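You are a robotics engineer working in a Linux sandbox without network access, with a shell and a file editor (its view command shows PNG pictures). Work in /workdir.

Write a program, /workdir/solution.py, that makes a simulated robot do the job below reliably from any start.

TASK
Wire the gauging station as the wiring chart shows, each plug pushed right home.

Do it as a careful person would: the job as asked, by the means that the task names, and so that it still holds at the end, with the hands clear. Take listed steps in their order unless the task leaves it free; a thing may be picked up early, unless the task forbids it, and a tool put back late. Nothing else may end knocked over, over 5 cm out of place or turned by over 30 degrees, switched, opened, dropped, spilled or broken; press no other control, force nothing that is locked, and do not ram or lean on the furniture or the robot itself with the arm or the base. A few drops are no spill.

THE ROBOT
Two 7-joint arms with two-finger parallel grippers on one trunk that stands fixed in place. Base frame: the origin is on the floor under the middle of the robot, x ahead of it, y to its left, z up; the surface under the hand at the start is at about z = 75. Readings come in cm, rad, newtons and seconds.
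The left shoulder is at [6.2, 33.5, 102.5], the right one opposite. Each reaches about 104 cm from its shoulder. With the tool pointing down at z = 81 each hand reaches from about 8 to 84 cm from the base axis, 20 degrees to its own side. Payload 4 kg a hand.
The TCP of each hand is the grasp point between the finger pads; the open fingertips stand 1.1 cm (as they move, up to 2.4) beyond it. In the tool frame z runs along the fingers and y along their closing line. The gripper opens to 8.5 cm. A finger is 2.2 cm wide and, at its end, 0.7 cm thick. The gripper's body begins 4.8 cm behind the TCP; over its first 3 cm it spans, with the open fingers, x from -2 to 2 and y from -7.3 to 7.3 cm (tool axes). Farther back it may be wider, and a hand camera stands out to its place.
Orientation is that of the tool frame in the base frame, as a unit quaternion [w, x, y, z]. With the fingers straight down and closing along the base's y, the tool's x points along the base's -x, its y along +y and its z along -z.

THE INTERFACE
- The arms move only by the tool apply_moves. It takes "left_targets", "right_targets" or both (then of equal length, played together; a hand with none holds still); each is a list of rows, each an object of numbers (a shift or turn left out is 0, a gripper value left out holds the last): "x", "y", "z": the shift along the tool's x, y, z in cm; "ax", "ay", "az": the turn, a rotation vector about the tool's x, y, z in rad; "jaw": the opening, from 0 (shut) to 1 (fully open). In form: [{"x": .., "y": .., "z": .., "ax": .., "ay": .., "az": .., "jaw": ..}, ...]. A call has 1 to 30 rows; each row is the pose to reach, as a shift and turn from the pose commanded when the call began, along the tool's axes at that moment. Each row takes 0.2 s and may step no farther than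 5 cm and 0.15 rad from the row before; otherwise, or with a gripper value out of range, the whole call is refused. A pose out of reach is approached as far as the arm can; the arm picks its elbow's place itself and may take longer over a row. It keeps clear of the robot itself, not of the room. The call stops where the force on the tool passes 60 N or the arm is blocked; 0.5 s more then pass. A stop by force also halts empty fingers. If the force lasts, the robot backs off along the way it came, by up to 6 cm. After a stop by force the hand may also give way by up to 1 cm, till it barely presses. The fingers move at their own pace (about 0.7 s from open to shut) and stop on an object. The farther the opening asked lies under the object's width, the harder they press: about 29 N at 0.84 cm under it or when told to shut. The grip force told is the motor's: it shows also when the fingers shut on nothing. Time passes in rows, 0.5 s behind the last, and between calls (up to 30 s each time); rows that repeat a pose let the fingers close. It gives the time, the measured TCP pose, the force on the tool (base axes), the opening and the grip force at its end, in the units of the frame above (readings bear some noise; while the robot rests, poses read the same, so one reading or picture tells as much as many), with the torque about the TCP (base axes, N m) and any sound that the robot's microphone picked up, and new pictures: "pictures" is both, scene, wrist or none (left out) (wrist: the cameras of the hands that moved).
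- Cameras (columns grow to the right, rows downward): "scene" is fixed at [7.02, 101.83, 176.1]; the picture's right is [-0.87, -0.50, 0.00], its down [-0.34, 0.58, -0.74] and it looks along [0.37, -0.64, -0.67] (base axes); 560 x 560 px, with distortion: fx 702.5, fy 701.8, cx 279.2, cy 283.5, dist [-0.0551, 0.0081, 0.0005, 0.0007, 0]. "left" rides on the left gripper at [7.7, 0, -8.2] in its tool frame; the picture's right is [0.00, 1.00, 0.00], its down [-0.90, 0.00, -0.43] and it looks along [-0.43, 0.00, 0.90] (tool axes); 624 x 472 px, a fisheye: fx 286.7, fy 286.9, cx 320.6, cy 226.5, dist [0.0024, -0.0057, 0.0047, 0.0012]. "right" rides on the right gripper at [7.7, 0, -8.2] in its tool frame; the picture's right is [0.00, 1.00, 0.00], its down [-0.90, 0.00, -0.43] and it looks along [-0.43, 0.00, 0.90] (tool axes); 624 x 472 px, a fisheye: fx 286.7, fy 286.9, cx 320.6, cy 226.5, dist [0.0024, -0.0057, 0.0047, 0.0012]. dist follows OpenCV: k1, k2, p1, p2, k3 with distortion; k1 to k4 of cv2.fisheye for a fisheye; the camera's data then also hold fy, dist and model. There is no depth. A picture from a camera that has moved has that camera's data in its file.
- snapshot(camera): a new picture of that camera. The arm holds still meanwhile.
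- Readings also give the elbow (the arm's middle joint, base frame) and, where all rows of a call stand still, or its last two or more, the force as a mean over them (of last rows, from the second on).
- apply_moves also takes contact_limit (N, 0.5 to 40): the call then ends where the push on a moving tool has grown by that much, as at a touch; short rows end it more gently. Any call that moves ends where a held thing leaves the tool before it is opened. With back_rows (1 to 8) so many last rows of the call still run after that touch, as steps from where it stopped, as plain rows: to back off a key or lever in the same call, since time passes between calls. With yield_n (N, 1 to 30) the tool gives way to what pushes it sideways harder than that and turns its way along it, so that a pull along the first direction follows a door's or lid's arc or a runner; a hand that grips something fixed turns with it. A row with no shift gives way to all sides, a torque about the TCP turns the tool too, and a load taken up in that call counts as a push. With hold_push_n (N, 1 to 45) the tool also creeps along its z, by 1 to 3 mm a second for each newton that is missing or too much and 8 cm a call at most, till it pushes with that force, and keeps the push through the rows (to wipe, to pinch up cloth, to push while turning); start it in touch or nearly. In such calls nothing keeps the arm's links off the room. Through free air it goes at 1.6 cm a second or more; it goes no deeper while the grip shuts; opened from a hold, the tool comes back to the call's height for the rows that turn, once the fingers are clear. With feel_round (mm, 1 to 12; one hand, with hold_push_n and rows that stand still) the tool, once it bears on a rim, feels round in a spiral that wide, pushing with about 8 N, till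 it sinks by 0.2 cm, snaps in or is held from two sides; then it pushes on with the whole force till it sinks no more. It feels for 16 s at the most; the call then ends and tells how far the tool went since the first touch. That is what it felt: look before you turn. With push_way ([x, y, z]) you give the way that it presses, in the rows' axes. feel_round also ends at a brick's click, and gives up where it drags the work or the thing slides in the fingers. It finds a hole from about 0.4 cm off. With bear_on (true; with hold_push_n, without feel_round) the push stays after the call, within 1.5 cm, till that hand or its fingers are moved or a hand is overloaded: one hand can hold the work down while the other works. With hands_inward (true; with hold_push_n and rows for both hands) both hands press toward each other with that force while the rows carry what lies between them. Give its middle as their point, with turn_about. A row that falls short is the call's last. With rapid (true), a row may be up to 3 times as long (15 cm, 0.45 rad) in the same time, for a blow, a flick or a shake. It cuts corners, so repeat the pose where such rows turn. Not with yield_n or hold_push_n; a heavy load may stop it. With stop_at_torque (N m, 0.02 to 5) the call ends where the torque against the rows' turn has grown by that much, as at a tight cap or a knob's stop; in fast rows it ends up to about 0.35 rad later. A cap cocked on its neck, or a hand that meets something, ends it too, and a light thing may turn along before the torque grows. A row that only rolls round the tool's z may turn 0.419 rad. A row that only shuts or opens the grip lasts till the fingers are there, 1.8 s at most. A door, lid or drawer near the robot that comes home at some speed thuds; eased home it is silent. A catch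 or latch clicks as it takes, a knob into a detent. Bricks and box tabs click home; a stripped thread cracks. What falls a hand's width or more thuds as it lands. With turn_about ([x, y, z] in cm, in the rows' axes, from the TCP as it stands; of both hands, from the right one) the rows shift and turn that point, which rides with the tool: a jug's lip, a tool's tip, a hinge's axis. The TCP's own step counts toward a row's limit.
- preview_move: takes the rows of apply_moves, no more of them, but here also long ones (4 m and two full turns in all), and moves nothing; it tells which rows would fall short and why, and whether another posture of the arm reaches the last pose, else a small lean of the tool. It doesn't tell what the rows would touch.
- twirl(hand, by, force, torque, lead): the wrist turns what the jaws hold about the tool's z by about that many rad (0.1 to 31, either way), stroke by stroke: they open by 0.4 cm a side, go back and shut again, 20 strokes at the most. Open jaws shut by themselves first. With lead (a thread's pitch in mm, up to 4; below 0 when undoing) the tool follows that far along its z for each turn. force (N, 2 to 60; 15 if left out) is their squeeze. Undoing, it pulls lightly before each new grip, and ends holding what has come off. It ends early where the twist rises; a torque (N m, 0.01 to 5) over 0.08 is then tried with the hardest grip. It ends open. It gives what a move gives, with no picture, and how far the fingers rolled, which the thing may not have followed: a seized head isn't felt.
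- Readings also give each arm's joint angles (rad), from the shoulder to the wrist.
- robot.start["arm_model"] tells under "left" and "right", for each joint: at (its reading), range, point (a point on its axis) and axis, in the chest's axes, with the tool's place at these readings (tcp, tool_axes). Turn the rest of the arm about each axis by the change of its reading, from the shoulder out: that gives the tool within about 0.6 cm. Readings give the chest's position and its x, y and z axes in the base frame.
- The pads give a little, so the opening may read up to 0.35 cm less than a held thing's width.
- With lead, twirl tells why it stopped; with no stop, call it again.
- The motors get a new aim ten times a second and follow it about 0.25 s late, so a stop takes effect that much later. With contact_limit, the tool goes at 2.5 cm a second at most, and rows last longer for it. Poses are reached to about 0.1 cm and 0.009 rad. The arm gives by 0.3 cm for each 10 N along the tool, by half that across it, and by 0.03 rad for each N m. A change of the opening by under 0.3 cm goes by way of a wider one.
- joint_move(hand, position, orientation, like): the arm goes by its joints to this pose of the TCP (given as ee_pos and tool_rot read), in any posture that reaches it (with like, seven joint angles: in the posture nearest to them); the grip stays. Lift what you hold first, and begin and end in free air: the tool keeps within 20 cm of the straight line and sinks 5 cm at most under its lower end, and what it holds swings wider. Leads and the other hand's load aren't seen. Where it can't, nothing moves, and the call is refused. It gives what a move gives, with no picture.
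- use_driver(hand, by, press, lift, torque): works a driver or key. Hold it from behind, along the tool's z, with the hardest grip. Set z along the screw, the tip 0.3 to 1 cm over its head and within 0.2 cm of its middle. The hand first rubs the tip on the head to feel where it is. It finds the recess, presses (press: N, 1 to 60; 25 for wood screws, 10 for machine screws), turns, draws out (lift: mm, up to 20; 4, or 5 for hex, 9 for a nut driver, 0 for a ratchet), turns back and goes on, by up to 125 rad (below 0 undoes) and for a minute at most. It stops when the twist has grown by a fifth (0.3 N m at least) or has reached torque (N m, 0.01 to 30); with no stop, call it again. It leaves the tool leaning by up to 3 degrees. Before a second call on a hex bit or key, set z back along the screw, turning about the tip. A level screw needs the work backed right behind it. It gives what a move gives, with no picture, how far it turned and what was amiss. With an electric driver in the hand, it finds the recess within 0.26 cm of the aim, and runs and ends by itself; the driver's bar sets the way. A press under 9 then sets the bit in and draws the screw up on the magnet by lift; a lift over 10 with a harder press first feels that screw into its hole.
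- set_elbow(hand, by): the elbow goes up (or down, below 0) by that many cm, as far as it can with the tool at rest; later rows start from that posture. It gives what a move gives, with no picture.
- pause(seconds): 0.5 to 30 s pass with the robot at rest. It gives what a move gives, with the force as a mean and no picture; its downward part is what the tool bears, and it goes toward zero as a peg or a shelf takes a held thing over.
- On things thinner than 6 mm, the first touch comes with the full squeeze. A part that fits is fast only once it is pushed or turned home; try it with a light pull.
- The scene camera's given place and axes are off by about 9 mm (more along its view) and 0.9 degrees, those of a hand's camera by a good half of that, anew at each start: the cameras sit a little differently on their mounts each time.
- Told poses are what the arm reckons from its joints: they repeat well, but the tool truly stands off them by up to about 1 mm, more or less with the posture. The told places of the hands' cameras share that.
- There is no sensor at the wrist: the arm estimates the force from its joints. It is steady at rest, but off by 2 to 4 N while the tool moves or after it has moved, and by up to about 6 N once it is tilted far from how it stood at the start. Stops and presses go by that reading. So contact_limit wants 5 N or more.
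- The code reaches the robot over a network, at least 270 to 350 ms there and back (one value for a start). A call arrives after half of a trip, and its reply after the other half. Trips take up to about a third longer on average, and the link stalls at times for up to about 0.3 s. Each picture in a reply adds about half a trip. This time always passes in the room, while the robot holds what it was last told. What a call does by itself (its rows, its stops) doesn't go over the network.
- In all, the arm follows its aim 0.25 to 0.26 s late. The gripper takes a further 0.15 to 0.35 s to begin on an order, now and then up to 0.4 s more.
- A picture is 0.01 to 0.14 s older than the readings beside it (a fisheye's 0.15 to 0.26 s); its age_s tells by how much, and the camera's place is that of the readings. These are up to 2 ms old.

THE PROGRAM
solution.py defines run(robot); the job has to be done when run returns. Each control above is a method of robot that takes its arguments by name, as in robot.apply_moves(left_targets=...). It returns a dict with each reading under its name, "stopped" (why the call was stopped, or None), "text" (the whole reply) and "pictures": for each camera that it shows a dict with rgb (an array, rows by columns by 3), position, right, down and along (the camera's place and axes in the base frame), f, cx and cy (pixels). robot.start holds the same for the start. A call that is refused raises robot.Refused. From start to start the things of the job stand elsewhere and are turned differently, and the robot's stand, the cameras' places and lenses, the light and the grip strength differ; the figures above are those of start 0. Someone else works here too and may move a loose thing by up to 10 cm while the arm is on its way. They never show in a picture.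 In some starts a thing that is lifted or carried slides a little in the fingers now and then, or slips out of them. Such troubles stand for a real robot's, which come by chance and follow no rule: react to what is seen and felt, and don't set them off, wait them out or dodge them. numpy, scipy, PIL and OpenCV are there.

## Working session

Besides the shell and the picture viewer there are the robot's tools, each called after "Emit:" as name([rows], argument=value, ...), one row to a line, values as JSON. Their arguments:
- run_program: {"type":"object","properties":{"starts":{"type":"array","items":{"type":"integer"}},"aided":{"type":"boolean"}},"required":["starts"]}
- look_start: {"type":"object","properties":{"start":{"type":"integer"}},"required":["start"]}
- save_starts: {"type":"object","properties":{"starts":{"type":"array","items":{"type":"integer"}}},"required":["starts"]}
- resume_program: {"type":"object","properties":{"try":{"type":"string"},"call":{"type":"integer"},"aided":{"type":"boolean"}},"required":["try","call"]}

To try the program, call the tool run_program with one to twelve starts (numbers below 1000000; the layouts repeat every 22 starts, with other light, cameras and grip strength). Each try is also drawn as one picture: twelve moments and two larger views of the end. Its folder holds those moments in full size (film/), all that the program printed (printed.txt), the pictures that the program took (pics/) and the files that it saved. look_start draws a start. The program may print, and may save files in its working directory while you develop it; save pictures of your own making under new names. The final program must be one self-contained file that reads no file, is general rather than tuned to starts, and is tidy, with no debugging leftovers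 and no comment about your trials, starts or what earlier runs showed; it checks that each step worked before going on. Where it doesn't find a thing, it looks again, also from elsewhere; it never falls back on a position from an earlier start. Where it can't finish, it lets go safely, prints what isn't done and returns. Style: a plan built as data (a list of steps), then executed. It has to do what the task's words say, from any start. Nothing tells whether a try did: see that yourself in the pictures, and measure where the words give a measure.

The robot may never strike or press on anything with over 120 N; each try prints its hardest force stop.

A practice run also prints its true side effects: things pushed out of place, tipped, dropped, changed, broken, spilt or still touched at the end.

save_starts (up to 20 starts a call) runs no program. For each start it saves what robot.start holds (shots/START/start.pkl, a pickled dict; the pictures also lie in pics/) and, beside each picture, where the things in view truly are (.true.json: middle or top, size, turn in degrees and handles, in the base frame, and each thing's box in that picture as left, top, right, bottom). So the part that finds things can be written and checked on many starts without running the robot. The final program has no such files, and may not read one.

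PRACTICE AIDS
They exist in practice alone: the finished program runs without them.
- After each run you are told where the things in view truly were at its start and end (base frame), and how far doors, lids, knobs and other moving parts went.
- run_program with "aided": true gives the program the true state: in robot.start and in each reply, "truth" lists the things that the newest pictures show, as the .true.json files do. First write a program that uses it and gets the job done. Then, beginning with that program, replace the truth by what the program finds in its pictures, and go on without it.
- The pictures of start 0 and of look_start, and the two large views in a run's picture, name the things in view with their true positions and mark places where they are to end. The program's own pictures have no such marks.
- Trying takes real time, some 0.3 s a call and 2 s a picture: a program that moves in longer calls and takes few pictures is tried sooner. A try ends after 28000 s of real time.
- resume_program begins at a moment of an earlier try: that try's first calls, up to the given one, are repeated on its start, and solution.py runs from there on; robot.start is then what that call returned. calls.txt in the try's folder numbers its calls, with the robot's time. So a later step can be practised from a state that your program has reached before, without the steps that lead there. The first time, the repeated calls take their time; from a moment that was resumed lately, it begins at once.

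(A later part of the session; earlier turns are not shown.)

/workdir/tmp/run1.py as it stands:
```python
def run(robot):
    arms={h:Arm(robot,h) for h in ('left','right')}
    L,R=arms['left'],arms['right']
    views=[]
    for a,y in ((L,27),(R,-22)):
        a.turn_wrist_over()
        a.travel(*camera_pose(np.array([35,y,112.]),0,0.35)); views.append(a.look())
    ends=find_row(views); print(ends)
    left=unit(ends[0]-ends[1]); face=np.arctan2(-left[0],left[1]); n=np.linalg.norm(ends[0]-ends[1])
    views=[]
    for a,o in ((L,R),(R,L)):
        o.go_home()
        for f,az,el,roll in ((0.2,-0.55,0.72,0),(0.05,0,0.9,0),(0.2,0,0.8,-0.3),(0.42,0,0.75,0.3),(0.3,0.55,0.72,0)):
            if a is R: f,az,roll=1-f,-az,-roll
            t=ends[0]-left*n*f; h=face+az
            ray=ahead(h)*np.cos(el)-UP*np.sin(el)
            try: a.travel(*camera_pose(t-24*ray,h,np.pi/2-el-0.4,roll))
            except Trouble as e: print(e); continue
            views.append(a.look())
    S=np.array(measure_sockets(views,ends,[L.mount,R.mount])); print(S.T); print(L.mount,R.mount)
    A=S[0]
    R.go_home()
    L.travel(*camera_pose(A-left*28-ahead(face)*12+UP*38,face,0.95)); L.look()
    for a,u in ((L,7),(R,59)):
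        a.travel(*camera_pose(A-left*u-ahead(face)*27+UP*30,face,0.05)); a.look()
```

Emit:
run_program(starts=[0,1,2,3,4,5,6,7,8,9,10,11])

```text
start 0: the program ran to its end; ended at 115 s after 44 calls; force stops 0; side effects: none; picture: runs/010_start0/film.png
truly, at the start (base frame, cm): green lead middle [44.4, 24.0, 75.2]; green plug middle [50.5, 50.8, 75.7], turned -52.0 degrees; green plug middle [38.3, -2.8, 75.7], turned -79.0 degrees; white lead middle [46.1, 0.3, 75.2]; white plug middle [47.1, 28.0, 75.7], turned -111.0 degrees; white plug middle [45.3, -27.3, 75.7], turned -44.0 degrees; red lead middle [53.5, 12.1, 75.3]; red plug middle [54.2, 39.4, 75.7], turned -4.0 degrees; red plug middle [53.1, -15.2, 75.7], turned -150.0 degrees; blue lead middle [55.3, -2.8, 75.3]; blue plug middle [54.3, 24.3, 75.8], turned -157.0 degrees; blue plug middle [55.6, -30.1, 75.7], turned -48.0 degrees; black lead middle [65.7, 18.0, 75.2]; black plug middle [66.3, 45.7, 75.7], turned -63.0 degrees; black plug middle [65.1, -9.7, 75.7], turned -101.0 degrees; yellow lead middle [69.0, -7.4, 75.2]
truly, at the end (base frame, cm): green lead middle [44.4, 24.0, 75.2]; green plug middle [50.5, 50.8, 75.7], turned -52.0 degrees; green plug middle [38.3, -2.8, 75.7], turned -79.0 degrees; white lead middle [46.1, 0.3, 75.2]; white plug middle [47.1, 28.0, 75.7], turned -111.0 degrees; white plug middle [45.3, -27.3, 75.7], turned -44.0 degrees; red lead middle [53.5, 12.1, 75.3]; red plug middle [54.2, 39.4, 75.7], turned -4.0 degrees; red plug middle [53.1, -15.2, 75.7], turned -150.0 degrees; blue lead middle [55.3, -2.8, 75.3]; blue plug middle [54.3, 24.3, 75.8], turned -157.0 degrees; blue plug middle [55.6, -30.1, 75.7], turned -48.0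 degrees; black lead middle [65.7, 18.0, 75.2]; black plug middle [66.3, 45.7, 75.7], turned -63.0 degrees; black plug middle [65.1, -9.7, 75.7], turned -101.0 degrees; yellow lead middle [69.0, -7.4, 75.2]
[array([71.58, 40.2 , 79.  ]), array([ 71.81, -21.6 ,  79.  ])]
[[ 71.55  71.56  71.55  71.53  71.47  71.44  71.42  71.42  71.41  71.37  71.35  71.31]
 [ 40.16  36.36  32.55  28.74  18.95  14.95  10.96   6.96   2.97  -1.02 -11.   -21.92]
 [ 78.94  78.92  78.92  78.92  78.93  78.95  78.96  78.94  78.94  78.96  78.98  79.01]]
[ 0.14 -0.66  0.59 -0.    0.01  0.01] [-0.38  0.26 -0.12  0.01 -0.    0.  ]

start 1: the program ran to its end; ended at 106 s after 43 calls; force stops 0; side effects: none; picture: runs/010_start1/film.png
truly, at the start (base frame, cm): green lead middle [35.8, -8.1, 75.2]; green plug middle [32.5, 19.1, 75.7], turned -32.0 degrees; green plug middle [39.1, -35.4, 75.7], turned -59.0 degrees; white lead middle [42.5, -3.5, 75.2]; white plug middle [41.8, 24.2, 75.7], turned -110.0 degrees; white plug middle [43.3, -31.1, 75.7], turned -36.0 degrees; red lead middle [44.2, 5.1, 75.2]; red plug middle [43.9, 32.6, 75.7], turned -56.0 degrees; red plug middle [44.5, -22.3, 75.7], turned -46.0 degrees; blue lead middle [50.1, -8.8, 75.2]; blue plug middle [50.8, 18.6, 75.7], turned -55.0 degrees; blue plug middle [49.3, -36.3, 75.7], turned -68.0 degrees; black lead middle [52.0, 8.9, 75.2]; black plug middle [49.6, 36.5, 75.7], turned -57.0 degrees; black plug middle [54.3, -18.7, 75.7], turned -95.0 degrees; yellow lead middle [57.6, -11.3, 75.2]
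truly, at the end (base frame, cm): green lead middle [35.8, -8.1, 75.2]; green plug middle [32.5, 19.1, 75.7], turned -32.0 degrees; green plug middle [39.1, -35.4, 75.7], turned -59.0 degrees; white lead middle [42.5, -3.5, 75.2]; white plug middle [41.8, 24.2, 75.7], turned -110.0 degrees; white plug middle [43.3, -31.1, 75.7], turned -36.0 degrees; red lead middle [44.2, 5.1, 75.2]; red plug middle [43.9, 32.6, 75.7], turned -56.0 degrees; red plug middle [44.5, -22.3, 75.7], turned -46.0 degrees; blue lead middle [50.1, -8.8, 75.2]; blue plug middle [50.8, 18.6, 75.7], turned -55.0 degrees; blue plug middle [49.3, -36.3, 75.7], turned -68.0 degrees; black lead middle [52.0, 8.9, 75.2]; black plug middle [49.6, 36.5, 75.7], turned -57.0 degrees; black plug middle [54.3, -18.7, 75.7], turned -95.0 degrees; yellow lead middle [57.6, -11.3, 75.2]
[array([67.13, 31.6 , 79.  ]), array([ 66.77, -31.6 ,  79.  ])]
[[ 66.53  66.55  66.54  66.54  66.55  66.57  66.59  66.63  66.62  66.63  66.62  66.59]
 [ 30.28  26.48  22.68  18.88   9.1    5.1    1.1   -2.91  -6.92 -10.93 -20.96 -31.96]
 [ 79.04  79.04  79.05  79.06  79.06  79.05  79.03  79.    79.    78.99  79.    78.99]]
[-0.51 -0.15 -0.25 -0.   -0.01 -0.  ] [-0.37 -0.32 -0.01 -0.   -0.   -0.01]

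start 2: the program ran to its end; ended at 112 s after 44 calls; force stops 0; side effects: none; picture: runs/010_start2/film.png
truly, at the start (base frame, cm): green lead middle [30.6, -10.8, 75.2]; green plug middle [28.9, 16.6, 75.7], turned -36.0 degrees; green plug middle [32.2, -38.2, 75.7], turned -63.0 degrees; white lead middle [42.1, -20.2, 75.2]; white plug middle [37.0, 7.0, 75.7], turned -132.0 degrees; white plug middle [47.2, -47.4, 75.7], turned -20.0 degrees; red lead middle [39.2, 3.4, 75.3]; red plug middle [36.7, 30.8, 75.7], turned -6.0 degrees; red plug middle [41.2, -24.0, 75.7], turned -61.0 degrees; blue lead middle [56.2, -23.0, 75.3]; blue plug middle [54.4, 4.3, 76.1], turned 8.0 degrees; blue plug middle [57.2, -50.4, 75.7], turned -176.0 degrees; black lead middle [55.7, 2.9, 75.3]; black plug middle [53.2, 30.3, 75.7], turned -31.0 degrees; black plug middle [57.2, -24.2, 75.7], turned -13.0 degrees; yellow lead middle [52.6, -11.4, 75.3]
truly, at the end (base frame, cm): green lead middle [30.6, -10.8, 75.2]; green plug middle [28.9, 16.6, 75.7], turned -36.0 degrees; green plug middle [32.2, -38.2, 75.7], turned -63.0 degrees; white lead middle [42.1, -20.2, 75.2]; white plug middle [37.0, 7.0, 75.7], turned -132.0 degrees; white plug middle [47.2, -47.4, 75.7], turned -20.0 degrees; red lead middle [39.2, 3.4, 75.3]; red plug middle [36.7, 30.8, 75.7], turned -6.0 degrees; red plug middle [41.2, -24.0, 75.7], turned -61.0 degrees; blue lead middle [56.2, -23.0, 75.3]; blue plug middle [54.4, 4.3, 76.1], turned 8.0 degrees; blue plug middle [57.2, -50.4, 75.7], turned -176.0 degrees; black lead middle [55.7, 2.9, 75.3]; black plug middle [53.2, 30.3, 75.7], turned -31.0 degrees; black plug middle [57.2, -24.2, 75.7], turned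 -13.0 degrees; yellow lead middle [52.6, -11.4, 75.3]
[array([61.72, 26.4 , 79.  ]), array([ 61.51, -36.1 ,  79.  ])]
[[ 61.51  61.51  61.5   61.5   61.53  61.57  61.6   61.59  61.54  61.56  61.61  61.66]
 [ 25.22  21.42  17.61  13.81   4.01   0.01  -4.01  -8.02 -11.99 -15.99 -25.98 -36.93]
 [ 79.02  79.02  79.04  79.03  79.04  79.    78.99  79.03  79.11  79.1   79.07  78.99]]
[ 0.07 -0.37 -0.13  0.    0.   -0.  ] [-0.49  0.18  0.03 -0.   -0.   -0.  ]

start 3: the program ran to its end; ended at 111 s after 44 calls; force stops 0; side effects: none; picture: runs/010_start3/film.png
truly, at the start (base frame, cm): green lead middle [40.9, 5.0, 75.2]; green plug middle [39.8, 32.4, 75.7], turned -37.0 degrees; green plug middle [42.1, -22.5, 75.7], turned -64.0 degrees; white lead middle [49.3, -3.6, 75.2]; white plug middle [49.0, 24.1, 75.7], turned -108.0 degrees; white plug middle [49.6, -31.3, 75.7], turned -42.0 degrees; red lead middle [50.1, 22.7, 75.2]; red plug middle [48.0, 50.1, 75.7], turned -31.0 degrees; red plug middle [51.9, -4.7, 75.7], turned -16.0 degrees; blue lead middle [53.8, 9.3, 75.2]; blue plug middle [55.1, 36.8, 75.7], turned -105.0 degrees; blue plug middle [52.5, -18.1, 75.7], turned -74.0 degrees; black lead middle [68.0, 23.0, 75.2]; black plug middle [68.5, 50.7, 75.7], turned -63.0 degrees; black plug middle [67.3, -4.7, 75.7], turned -101.0 degrees; yellow lead middle [58.9, 0.5, 75.2]
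truly, at the end (base frame, cm): green lead middle [40.9, 5.0, 75.2]; green plug middle [39.8, 32.4, 75.7], turned -37.0 degrees; green plug middle [42.1, -22.5, 75.7], turned -64.0 degrees; white lead middle [49.3, -3.6, 75.2]; white plug middle [49.0, 24.1, 75.7], turned -108.0 degrees; white plug middle [49.6, -31.3, 75.7], turned -42.0 degrees; red lead middle [50.1, 22.7, 75.2]; red plug middle [48.0, 50.1, 75.7], turned -31.0 degrees; red plug middle [51.9, -4.7, 75.7], turned -16.0 degrees; blue lead middle [53.8, 9.3, 75.2]; blue plug middle [55.1, 36.8, 75.7], turned -105.0 degrees; blue plug middle [52.5, -18.1, 75.7], turned -74.0 degrees; black lead middle [68.0, 23.0, 75.2]; black plug middle [68.5, 50.7, 75.7], turned -63.0 degrees; black plug middle [67.3, -4.7, 75.7], turned -101.0 degrees; yellow lead middle [58.9, 0.5, 75.2]
[array([72.01, 44.7 , 79.  ]), array([ 70.6, -21.5,  79. ])]
[[ 71.44  71.44  71.45  71.46  71.45  71.44  71.44  71.48  71.48  71.48  71.48  71.43]
 [ 40.13  36.34  32.55  28.75  18.98  15.    11.01   7.02   3.03  -0.97 -10.96 -21.93]
 [ 79.02  79.02  79.    78.99  78.99  78.99  78.99  78.95  78.95  78.94  78.96  79.02]]
[ 0.16 -0.32  1.05  0.   -0.    0.  ] [-0.52  0.3   0.34 -0.    0.   -0.  ]

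start 4: the program ran to its end; ended at 114 s after 44 calls; force stops 0; side effects: none; picture: runs/010_start4/film.png
truly, at the start (base frame, cm): green lead middle [31.6, 1.9, 75.2]; green plug middle [33.9, 29.3, 75.7], turned -44.0 degrees; green plug middle [29.3, -25.5, 75.7], turned -71.0 degrees; white lead middle [33.4, -10.3, 75.2]; white plug middle [36.6, 17.2, 75.7], turned -115.0 degrees; white plug middle [30.2, -37.8, 75.7], turned -49.0 degrees; red lead middle [38.3, -7.9, 75.2]; red plug middle [41.3, 19.4, 75.7], turned -51.0 degrees; red plug middle [35.3, -35.2, 75.7], turned -54.0 degrees; blue lead middle [46.2, -15.3, 75.2]; blue plug middle [46.1, 12.2, 75.7], turned -103.0 degrees; blue plug middle [46.3, -42.7, 75.7], turned -67.0 degrees; black lead middle [52.9, -0.6, 75.2]; black plug middle [47.6, 26.6, 75.7], turned -48.0 degrees; black plug middle [58.1, -27.8, 75.7], turned -135.0 degrees; yellow lead middle [57.8, -18.7, 75.2]
truly, at the end (base frame, cm): green lead middle [31.6, 1.9, 75.2]; green plug middle [33.9, 29.3, 75.7], turned -44.0 degrees; green plug middle [29.3, -25.5, 75.7], turned -71.0 degrees; white lead middle [33.4, -10.3, 75.2]; white plug middle [36.6, 17.2, 75.7], turned -115.0 degrees; white plug middle [30.2, -37.8, 75.7], turned -49.0 degrees; red lead middle [38.3, -7.9, 75.2]; red plug middle [41.3, 19.4, 75.7], turned -51.0 degrees; red plug middle [35.3, -35.2, 75.7], turned -54.0 degrees; blue lead middle [46.2, -15.3, 75.2]; blue plug middle [46.1, 12.2, 75.7], turned -103.0 degrees; blue plug middle [46.3, -42.7, 75.7], turned -67.0 degrees; black lead middle [52.9, -0.6, 75.2]; black plug middle [47.6, 26.6, 75.7], turned -48.0 degrees; black plug middle [58.1, -27.8, 75.7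], turned -135.0 degrees; yellow lead middle [57.8, -18.7, 75.2]
[array([62.19, 24.8 , 79.  ]), array([ 62.05, -37.5 ,  79.  ])]
[[ 61.52  61.53  61.53  61.52  61.5   61.5   61.47  61.46  61.42  61.41  61.38  61.38]
 [ 25.32  21.51  17.7   13.89   4.08   0.08  -3.94  -7.95 -11.94 -15.95 -25.94 -36.91]
 [ 78.98  78.96  78.96  78.97  78.98  78.97  78.98  78.98  79.02  79.03  79.06  79.06]]
[ 0.3  -0.34  0.34  0.   -0.    0.01] [ 0.29 -0.32 -0.71  0.    0.01 -0.01]

start 5: the program ran to its end; ended at 110 s after 44 calls; force stops 0; side effects: none; picture: runs/010_start5/film.png
truly, at the start (base frame, cm): green lead middle [33.8, -0.1, 75.2]; green plug middle [36.4, 27.3, 75.7], turned 136.0 degrees; green plug middle [29.9, -27.3, 75.7], turned -15.0 degrees; white lead middle [34.0, -13.4, 75.2]; white plug middle [36.7, 14.1, 75.7], turned -74.0 degrees; white plug middle [31.0, -41.0, 75.7], turned -57.0 degrees; red lead middle [50.2, -1.7, 75.2]; red plug middle [45.2, 25.2, 75.7], turned -122.0 degrees; red plug middle [55.1, -28.6, 75.7], turned -22.0 degrees; blue lead middle [58.2, -15.9, 75.2]; blue plug middle [57.9, 11.6, 75.7], turned -103.0 degrees; blue plug middle [58.4, -43.4, 75.7], turned -67.0 degrees; black lead middle [48.5, -13.2, 75.2]; black plug middle [48.0, 13.9, 75.7], turned -103.0 degrees; black plug middle [48.2, -40.7, 75.7], turned -142.0 degrees; yellow lead middle [46.7, -7.3, 75.3]
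truly, at the end (base frame, cm): green lead middle [33.8, -0.1, 75.2]; green plug middle [36.4, 27.3, 75.7], turned 136.0 degrees; green plug middle [29.9, -27.3, 75.7], turned -15.0 degrees; white lead middle [34.0, -13.4, 75.2]; white plug middle [36.7, 14.1, 75.7], turned -74.0 degrees; white plug middle [31.0, -41.0, 75.7], turned -57.0 degrees; red lead middle [50.2, -1.7, 75.2]; red plug middle [45.2, 25.2, 75.7], turned -122.0 degrees; red plug middle [55.1, -28.6, 75.7], turned -22.0 degrees; blue lead middle [58.2, -15.9, 75.2]; blue plug middle [57.9, 11.6, 75.7], turned -103.0 degrees; blue plug middle [58.4, -43.4, 75.7], turned -67.0 degrees; black lead middle [48.5, -13.2, 75.2]; black plug middle [48.0, 13.9, 75.7], turned -103.0 degrees; black plug middle [48.2, -40.7, 75.7], turned -142.0 degrees; yellow lead middle [46.7, -7.3, 75.3]
[array([61.18, 25.6 , 79.  ]), array([ 60.77, -36.8 ,  79.  ])]
[[ 61.48  61.48  61.49  61.5   61.49  61.49  61.5   61.51  61.52  61.53  61.55  61.55]
 [ 25.23  21.43  17.63  13.84   4.04   0.03  -3.97  -7.96 -11.96 -15.96 -25.96 -36.95]
 [ 79.01  79.02  79.01  79.    78.99  78.98  78.97  78.96  78.94  78.94  78.94  78.96]]
[-0.43  0.47  0.39  0.01  0.   -0.01] [-0.11  0.09 -0.15 -0.    0.   -0.  ]

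start 6: the program ran to its end; ended at 109 s after 43 calls; force stops 0; side effects: none; picture: runs/010_start6/film.png
truly, at the start (base frame, cm): green lead middle [30.8, 14.1, 75.2]; green plug middle [31.4, 41.6, 75.7], turned -40.0 degrees; green plug middle [30.2, -13.4, 75.7], turned -68.0 degrees; white lead middle [38.9, -8.2, 75.2]; white plug middle [38.2, 19.5, 75.7], turned -107.0 degrees; white plug middle [39.7, -35.9, 75.7], turned -41.0 degrees; red lead middle [49.4, 12.7, 75.4]; red plug middle [42.4, 39.1, 75.7], turned -166.0 degrees; red plug middle [55.6, -13.9, 75.8], turned 11.0 degrees; blue lead middle [44.5, 0.3, 75.3]; blue plug middle [46.2, 27.7, 75.7], turned -96.0 degrees; blue plug middle [43.5, -27.2, 75.7], turned -76.0 degrees; black lead middle [48.6, 15.8, 75.2]; black plug middle [48.2, 43.5, 75.7], turned -11.0 degrees; black plug middle [49.0, -11.8, 75.7], turned -93.0 degrees; yellow lead middle [53.4, -3.5, 75.2]
truly, at the end (base frame, cm): green lead middle [30.8, 14.1, 75.2]; green plug middle [31.4, 41.6, 75.7], turned -40.0 degrees; green plug middle [30.2, -13.4, 75.7], turned -68.0 degrees; white lead middle [38.9, -8.2, 75.2]; white plug middle [38.2, 19.5, 75.7], turned -107.0 degrees; white plug middle [39.7, -35.9, 75.7], turned -41.0 degrees; red lead middle [49.4, 12.7, 75.4]; red plug middle [42.4, 39.1, 75.7], turned -166.0 degrees; red plug middle [55.6, -13.9, 75.8], turned 11.0 degrees; blue lead middle [44.5, 0.3, 75.3]; blue plug middle [46.2, 27.7, 75.7], turned -96.0 degrees; blue plug middle [43.5, -27.2, 75.7], turned -76.0 degrees; black lead middle [48.6, 15.8, 75.2]; black plug middle [48.2, 43.5, 75.7], turned -11.0 degrees; black plug middle [49.0, -11.8, 75.7], turned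 -93.0 degrees; yellow lead middle [53.4, -3.5, 75.2]
[array([61.21, 35.5 , 79.  ]), array([ 61.41, -27.2 ,  79.  ])]
[[ 61.43  61.44  61.45  61.45  61.45  61.44  61.46  61.46  61.44  61.44  61.43  61.4 ]
 [ 35.21  31.41  27.59  23.78  13.97   9.97   5.96   1.95  -2.04  -6.04 -16.04 -27.01]
 [ 79.    79.    79.    79.    79.    79.01  78.98  78.98  78.99  78.99  79.    78.99]]
[ 0.05 -0.1   0.62  0.   -0.   -0.  ] [ 0.13 -0.    0.28  0.   -0.    0.  ]

start 7: the program ran to its end; ended at 112 s after 43 calls; force stops 0; side effects: none; picture: runs/010_start7/film.png
truly, at the start (base frame, cm): green lead middle [35.7, -0.5, 75.2]; green plug middle [32.1, 26.8, 75.7], turned -6.0 degrees; green plug middle [39.3, -27.7, 75.7], turned -34.0 degrees; white lead middle [43.8, -1.7, 75.3]; white plug middle [41.9, 25.4, 75.7], turned -3.0 degrees; white plug middle [44.5, -28.8, 75.7], turned -88.0 degrees; red lead middle [43.1, 10.3, 75.3]; red plug middle [49.6, 37.0, 75.7], turned -57.0 degrees; red plug middle [36.4, -16.4, 75.8], turned -107.0 degrees; blue lead middle [61.3, 10.8, 75.2]; blue plug middle [59.5, 38.3, 75.7], turned 20.0 degrees; blue plug middle [63.1, -16.7, 75.7], turned 47.0 degrees; black lead middle [55.0, 12.2, 75.3]; black plug middle [55.2, 39.9, 75.7], turned -24.0 degrees; black plug middle [56.9, -15.3, 75.7], turned -80.0 degrees; yellow lead middle [55.7, 3.1, 75.2]
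truly, at the end (base frame, cm): green lead middle [35.7, -0.5, 75.2]; green plug middle [32.1, 26.8, 75.7], turned -6.0 degrees; green plug middle [39.3, -27.7, 75.7], turned -34.0 degrees; white lead middle [43.8, -1.7, 75.3]; white plug middle [41.9, 25.4, 75.7], turned -3.0 degrees; white plug middle [44.5, -28.8, 75.7], turned -88.0 degrees; red lead middle [43.1, 10.3, 75.3]; red plug middle [49.6, 37.0, 75.7], turned -57.0 degrees; red plug middle [36.4, -16.4, 75.8], turned -107.0 degrees; blue lead middle [61.3, 10.8, 75.2]; blue plug middle [59.5, 38.3, 75.7], turned 20.0 degrees; blue plug middle [63.1, -16.7, 75.7], turned 47.0 degrees; black lead middle [55.0, 12.2, 75.3]; black plug middle [55.2, 39.9, 75.7], turned -24.0 degrees; black plug middle [56.9, -15.3, 75.7], turned -80.0 degrees; yellow lead middle [55.7, 3.1, 75.2]
[array([68.37, 36.3 , 79.  ]), array([ 66.26, -26.7 ,  79.  ])]
[[ 66.37  66.39  66.45  66.46  66.46  66.57  66.6   66.6   66.52  66.52  66.53  66.56]
 [ 35.44  31.63  27.82  24.01  14.22  10.18   6.16   2.14  -1.82  -5.81 -15.8  -26.78]
 [ 78.95  78.97  78.97  78.98  79.02  78.99  78.97  78.97  79.07  79.07  79.08  79.04]]
[-0.31 -0.73 -0.05  0.01 -0.01 -0.01] [-0.07  0.17  0.05  0.   -0.   -0.  ]

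start 8: the program ran to its end; ended at 119 s after 45 calls; force stops 0; side effects: none; picture: runs/010_start8/film.png
truly, at the start (base frame, cm): green lead middle [42.2, -5.7, 75.2]; green plug middle [42.0, 21.8, 75.7], turned -39.0 degrees; green plug middle [42.4, -33.2, 75.7], turned -66.0 degrees; white lead middle [46.9, -23.2, 75.2]; white plug middle [49.4, 4.4, 75.7], turned -114.0 degrees; white plug middle [44.5, -50.8, 75.7], turned -47.0 degrees; red lead middle [60.2, 1.8, 75.2]; red plug middle [54.1, 28.6, 75.7], turned 13.0 degrees; red plug middle [65.1, -25.2, 75.7], turned -176.0 degrees; blue lead middle [52.8, -23.0, 75.2]; blue plug middle [55.8, 4.3, 75.7], turned -110.0 degrees; blue plug middle [49.8, -50.4, 75.7], turned -74.0 degrees; black lead middle [60.5, -3.0, 75.5]; black plug middle [62.1, 23.9, 75.7], turned 11.0 degrees; black plug middle [57.8, -30.3, 75.7], turned 177.0 degrees; yellow lead middle [65.8, -15.6, 75.2]
truly, at the end (base frame, cm): green lead middle [42.2, -5.7, 75.2]; green plug middle [42.0, 21.8, 75.7], turned -39.0 degrees; green plug middle [42.4, -33.2, 75.7], turned -66.0 degrees; white lead middle [46.9, -23.2, 75.2]; white plug middle [49.4, 4.4, 75.7], turned -114.0 degrees; white plug middle [44.5, -50.8, 75.7], turned -47.0 degrees; red lead middle [60.2, 1.8, 75.2]; red plug middle [54.1, 28.6, 75.7], turned 13.0 degrees; red plug middle [65.1, -25.2, 75.7], turned -176.0 degrees; blue lead middle [52.8, -23.0, 75.2]; blue plug middle [55.8, 4.3, 75.7], turned -110.0 degrees; blue plug middle [49.8, -50.4, 75.7], turned -74.0 degrees; black lead middle [60.5, -3.0, 75.5]; black plug middle [62.1, 23.9, 75.7], turned 11.0 degrees; black plug middle [57.8, -30.3, 75.7], turned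 177.0 degrees; yellow lead middle [65.8, -15.6, 75.2]
[array([71.27, 21.4 , 79.  ]), array([ 71.45, -42.4 ,  79.  ])]
[[ 71.44  71.46  71.48  71.49  71.52  71.54  71.54  71.56  71.59  71.62  71.67  71.69]
 [ 20.16  16.37  12.57   8.78  -1.    -4.99  -8.99 -12.98 -16.97 -20.97 -30.95 -41.92]
 [ 79.02  79.    78.99  78.98  78.97  78.95  78.96  78.95  78.94  78.93  78.93  78.94]]
[-0.76  0.29 -1.03 -0.   -0.    0.  ] [ 0.11 -0.14  0.12  0.    0.   -0.  ]

start 9: the program ran to its end; ended at 110 s after 44 calls; force stops 0; side effects: none; picture: runs/010_start9/film.png
truly, at the start (base frame, cm): green lead middle [34.3, 7.4, 75.2]; green plug middle [34.7, 34.9, 75.7], turned -40.0 degrees; green plug middle [33.0, -20.0, 75.7], turned -22.0 degrees; white lead middle [35.5, -6.9, 75.2]; white plug middle [37.2, 20.8, 75.7], turned -111.0 degrees; white plug middle [33.8, -34.5, 75.7], turned -53.0 degrees; red lead middle [40.6, 3.1, 75.2]; red plug middle [38.1, 30.5, 75.7], turned -39.0 degrees; red plug middle [43.0, -24.2, 75.7], turned -43.0 degrees; blue lead middle [53.8, -23.2, 75.2]; blue plug middle [55.2, 4.2, 75.7], turned -44.0 degrees; blue plug middle [52.3, -50.7, 75.7], turned -73.0 degrees; black lead middle [49.0, 6.7, 75.3]; black plug middle [42.7, 33.5, 75.7], turned -61.0 degrees; black plug middle [55.4, -20.1, 75.7], turned -81.0 degrees; yellow lead middle [50.8, -6.5, 75.3]
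truly, at the end (base frame, cm): green lead middle [34.3, 7.4, 75.2]; green plug middle [34.7, 34.9, 75.7], turned -40.0 degrees; green plug middle [33.0, -20.0, 75.7], turned -22.0 degrees; white lead middle [35.5, -6.9, 75.2]; white plug middle [37.2, 20.8, 75.7], turned -111.0 degrees; white plug middle [33.8, -34.5, 75.7], turned -53.0 degrees; red lead middle [40.6, 3.1, 75.2]; red plug middle [38.1, 30.5, 75.7], turned -39.0 degrees; red plug middle [43.0, -24.2, 75.7], turned -43.0 degrees; blue lead middle [53.8, -23.2, 75.2]; blue plug middle [55.2, 4.2, 75.7], turned -44.0 degrees; blue plug middle [52.3, -50.7, 75.7], turned -73.0 degrees; black lead middle [49.0, 6.7, 75.3]; black plug middle [42.7, 33.5, 75.7], turned -61.0 degrees; black plug middle [55.4, -20.1, 75.7], turned -81.0 degrees; yellow lead middle [50.8, -6.5, 75.3]
[array([60.14, 25.8 , 79.  ]), array([ 60.68, -37.4 ,  79.  ])]
[[ 61.56  61.55  61.53  61.51  61.48  61.47  61.48  61.48  61.48  61.47  61.46  61.46]
 [ 25.15  21.34  17.54  13.74   3.95  -0.04  -4.04  -8.04 -12.04 -16.05 -26.04 -37.  ]
 [ 78.97  78.96  78.98  79.    79.01  79.01  79.    78.99  78.99  78.99  79.01  79.01]]
[ 0.34  0.74 -0.56 -0.02  0.01  0.  ] [ 0.3   0.26  1.07  0.   -0.01  0.01]

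start 10: the program ran to its end; ended at 114 s after 43 calls; force stops 0; side effects: none; picture: runs/010_start10/film.png
truly, at the start (base frame, cm): green lead middle [31.2, -9.6, 75.2]; green plug middle [33.1, 17.8, 75.7], turned -43.0 degrees; green plug middle [29.2, -37.0, 75.7], turned -70.0 degrees; white lead middle [42.1, -13.7, 75.2]; white plug middle [39.3, 13.8, 75.7], turned -103.0 degrees; white plug middle [45.0, -41.3, 75.7], turned -36.0 degrees; red lead middle [38.1, 0.9, 75.2]; red plug middle [37.0, 28.3, 75.7], turned -42.0 degrees; red plug middle [39.3, -26.6, 75.7], turned -45.0 degrees; blue lead middle [53.7, -15.9, 75.3]; blue plug middle [58.6, 11.2, 75.8], turned -104.0 degrees; blue plug middle [49.6, -43.1, 75.7], turned 167.0 degrees; black lead middle [47.6, 5.3, 75.2]; black plug middle [47.2, 33.0, 75.7], turned -61.0 degrees; black plug middle [48.0, -22.4, 75.7], turned -98.0 degrees; yellow lead middle [57.5, -8.9, 75.2]
truly, at the end (base frame, cm): green lead middle [31.2, -9.6, 75.2]; green plug middle [33.1, 17.8, 75.7], turned -43.0 degrees; green plug middle [29.2, -37.0, 75.7], turned -70.0 degrees; white lead middle [42.1, -13.7, 75.2]; white plug middle [39.3, 13.8, 75.7], turned -103.0 degrees; white plug middle [45.0, -41.3, 75.7], turned -36.0 degrees; red lead middle [38.1, 0.9, 75.2]; red plug middle [37.0, 28.3, 75.7], turned -42.0 degrees; red plug middle [39.3, -26.6, 75.7], turned -45.0 degrees; blue lead middle [53.7, -15.9, 75.3]; blue plug middle [58.6, 11.2, 75.8], turned -104.0 degrees; blue plug middle [49.6, -43.1, 75.7], turned 167.0 degrees; black lead middle [47.6, 5.3, 75.2]; black plug middle [47.2, 33.0, 75.7], turned -61.0 degrees; black plug middle [48.0, -22.4, 75.7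], turned -98.0 degrees; yellow lead middle [57.5, -8.9, 75.2]
[array([61.06, 30.7 , 79.  ]), array([ 60.57, -32.5 ,  79.  ])]
[[ 61.44  61.45  61.44  61.43  61.41  61.41  61.41  61.4   61.4   61.4   61.43  61.44]
 [ 30.23  26.43  22.63  18.83   9.03   5.04   1.03  -2.96  -6.96 -10.95 -20.95 -31.93]
 [ 79.01  79.    79.    79.    78.98  78.98  78.98  78.98  78.99  78.99  79.    79.  ]]
[-0.25  0.11  0.49 -0.01 -0.01 -0.01] [ 0.55  0.41  0.4   0.    0.   -0.01]

start 11: the program ran to its end; ended at 110 s after 43 calls; force stops 0; side effects: none; picture: runs/010_start11/film.png
truly, at the start (base frame, cm): green lead middle [35.4, -1.3, 75.2]; green plug middle [36.2, 26.1, 75.7], turned -41.0 degrees; green plug middle [34.7, -28.8, 75.7], turned -68.0 degrees; white lead middle [44.8, -14.5, 75.3]; white plug middle [41.1, 12.8, 75.7], turned -87.0 degrees; white plug middle [49.5, -41.7, 75.7], turned 0.0 degrees; red lead middle [44.3, 2.2, 75.2]; red plug middle [44.1, 29.6, 75.7], turned -105.0 degrees; red plug middle [44.3, -25.2, 75.7], turned -31.0 degrees; blue lead middle [48.4, -3.5, 75.2]; blue plug middle [48.0, 23.9, 75.7], turned -101.0 degrees; blue plug middle [48.7, -31.0, 75.7], turned -65.0 degrees; black lead middle [61.5, 2.9, 75.2]; black plug middle [61.5, 30.6, 75.7], turned -62.0 degrees; black plug middle [61.4, -24.8, 75.7], turned -99.0 degrees; yellow lead middle [58.7, -12.9, 75.2]
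truly, at the end (base frame, cm): green lead middle [35.4, -1.3, 75.2]; green plug middle [36.2, 26.1, 75.7], turned -41.0 degrees; green plug middle [34.7, -28.8, 75.7], turned -68.0 degrees; white lead middle [44.8, -14.5, 75.3]; white plug middle [41.1, 12.8, 75.7], turned -87.0 degrees; white plug middle [49.5, -41.7, 75.7], turned 0.0 degrees; red lead middle [44.3, 2.2, 75.2]; red plug middle [44.1, 29.6, 75.7], turned -105.0 degrees; red plug middle [44.3, -25.2, 75.7], turned -31.0 degrees; blue lead middle [48.4, -3.5, 75.2]; blue plug middle [48.0, 23.9, 75.7], turned -101.0 degrees; blue plug middle [48.7, -31.0, 75.7], turned -65.0 degrees; black lead middle [61.5, 2.9, 75.2]; black plug middle [61.5, 30.6, 75.7], turned -62.0 degrees; black plug middle [61.4, -24.8, 75.7], turned -99.0 degrees; yellow lead middle [58.7, -12.9, 75.2]
[array([66.84, 31.3 , 79.  ]), array([ 66.24, -32.2 ,  79.  ])]
[[ 66.55  66.54  66.55  66.56  66.55  66.53  66.52  66.52  66.54  66.53  66.51  66.52]
 [ 30.24  26.44  22.63  18.83   9.02   5.01   1.01  -2.99  -7.   -11.   -20.99 -31.96]
 [ 78.99  78.99  78.98  78.97  78.97  78.98  78.99  78.99  78.96  78.97  79.01  79.03]]
[ 0.15 -0.5   0.37 -0.01 -0.   -0.  ] [ 0.08 -0.19  0.73 -0.   -0.   -0.01]
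```

```bash
cd /workdir && sed -i 's/; print(ends)//; s/; print(S.T); print(L.mount,R.mount)/; print(len(S),S[0],S[-1])/' tmp/run1.py && cat tmp/lib.py tmp/run1.py dev/wrap.py > solution.py
```

```text
(no output)
```

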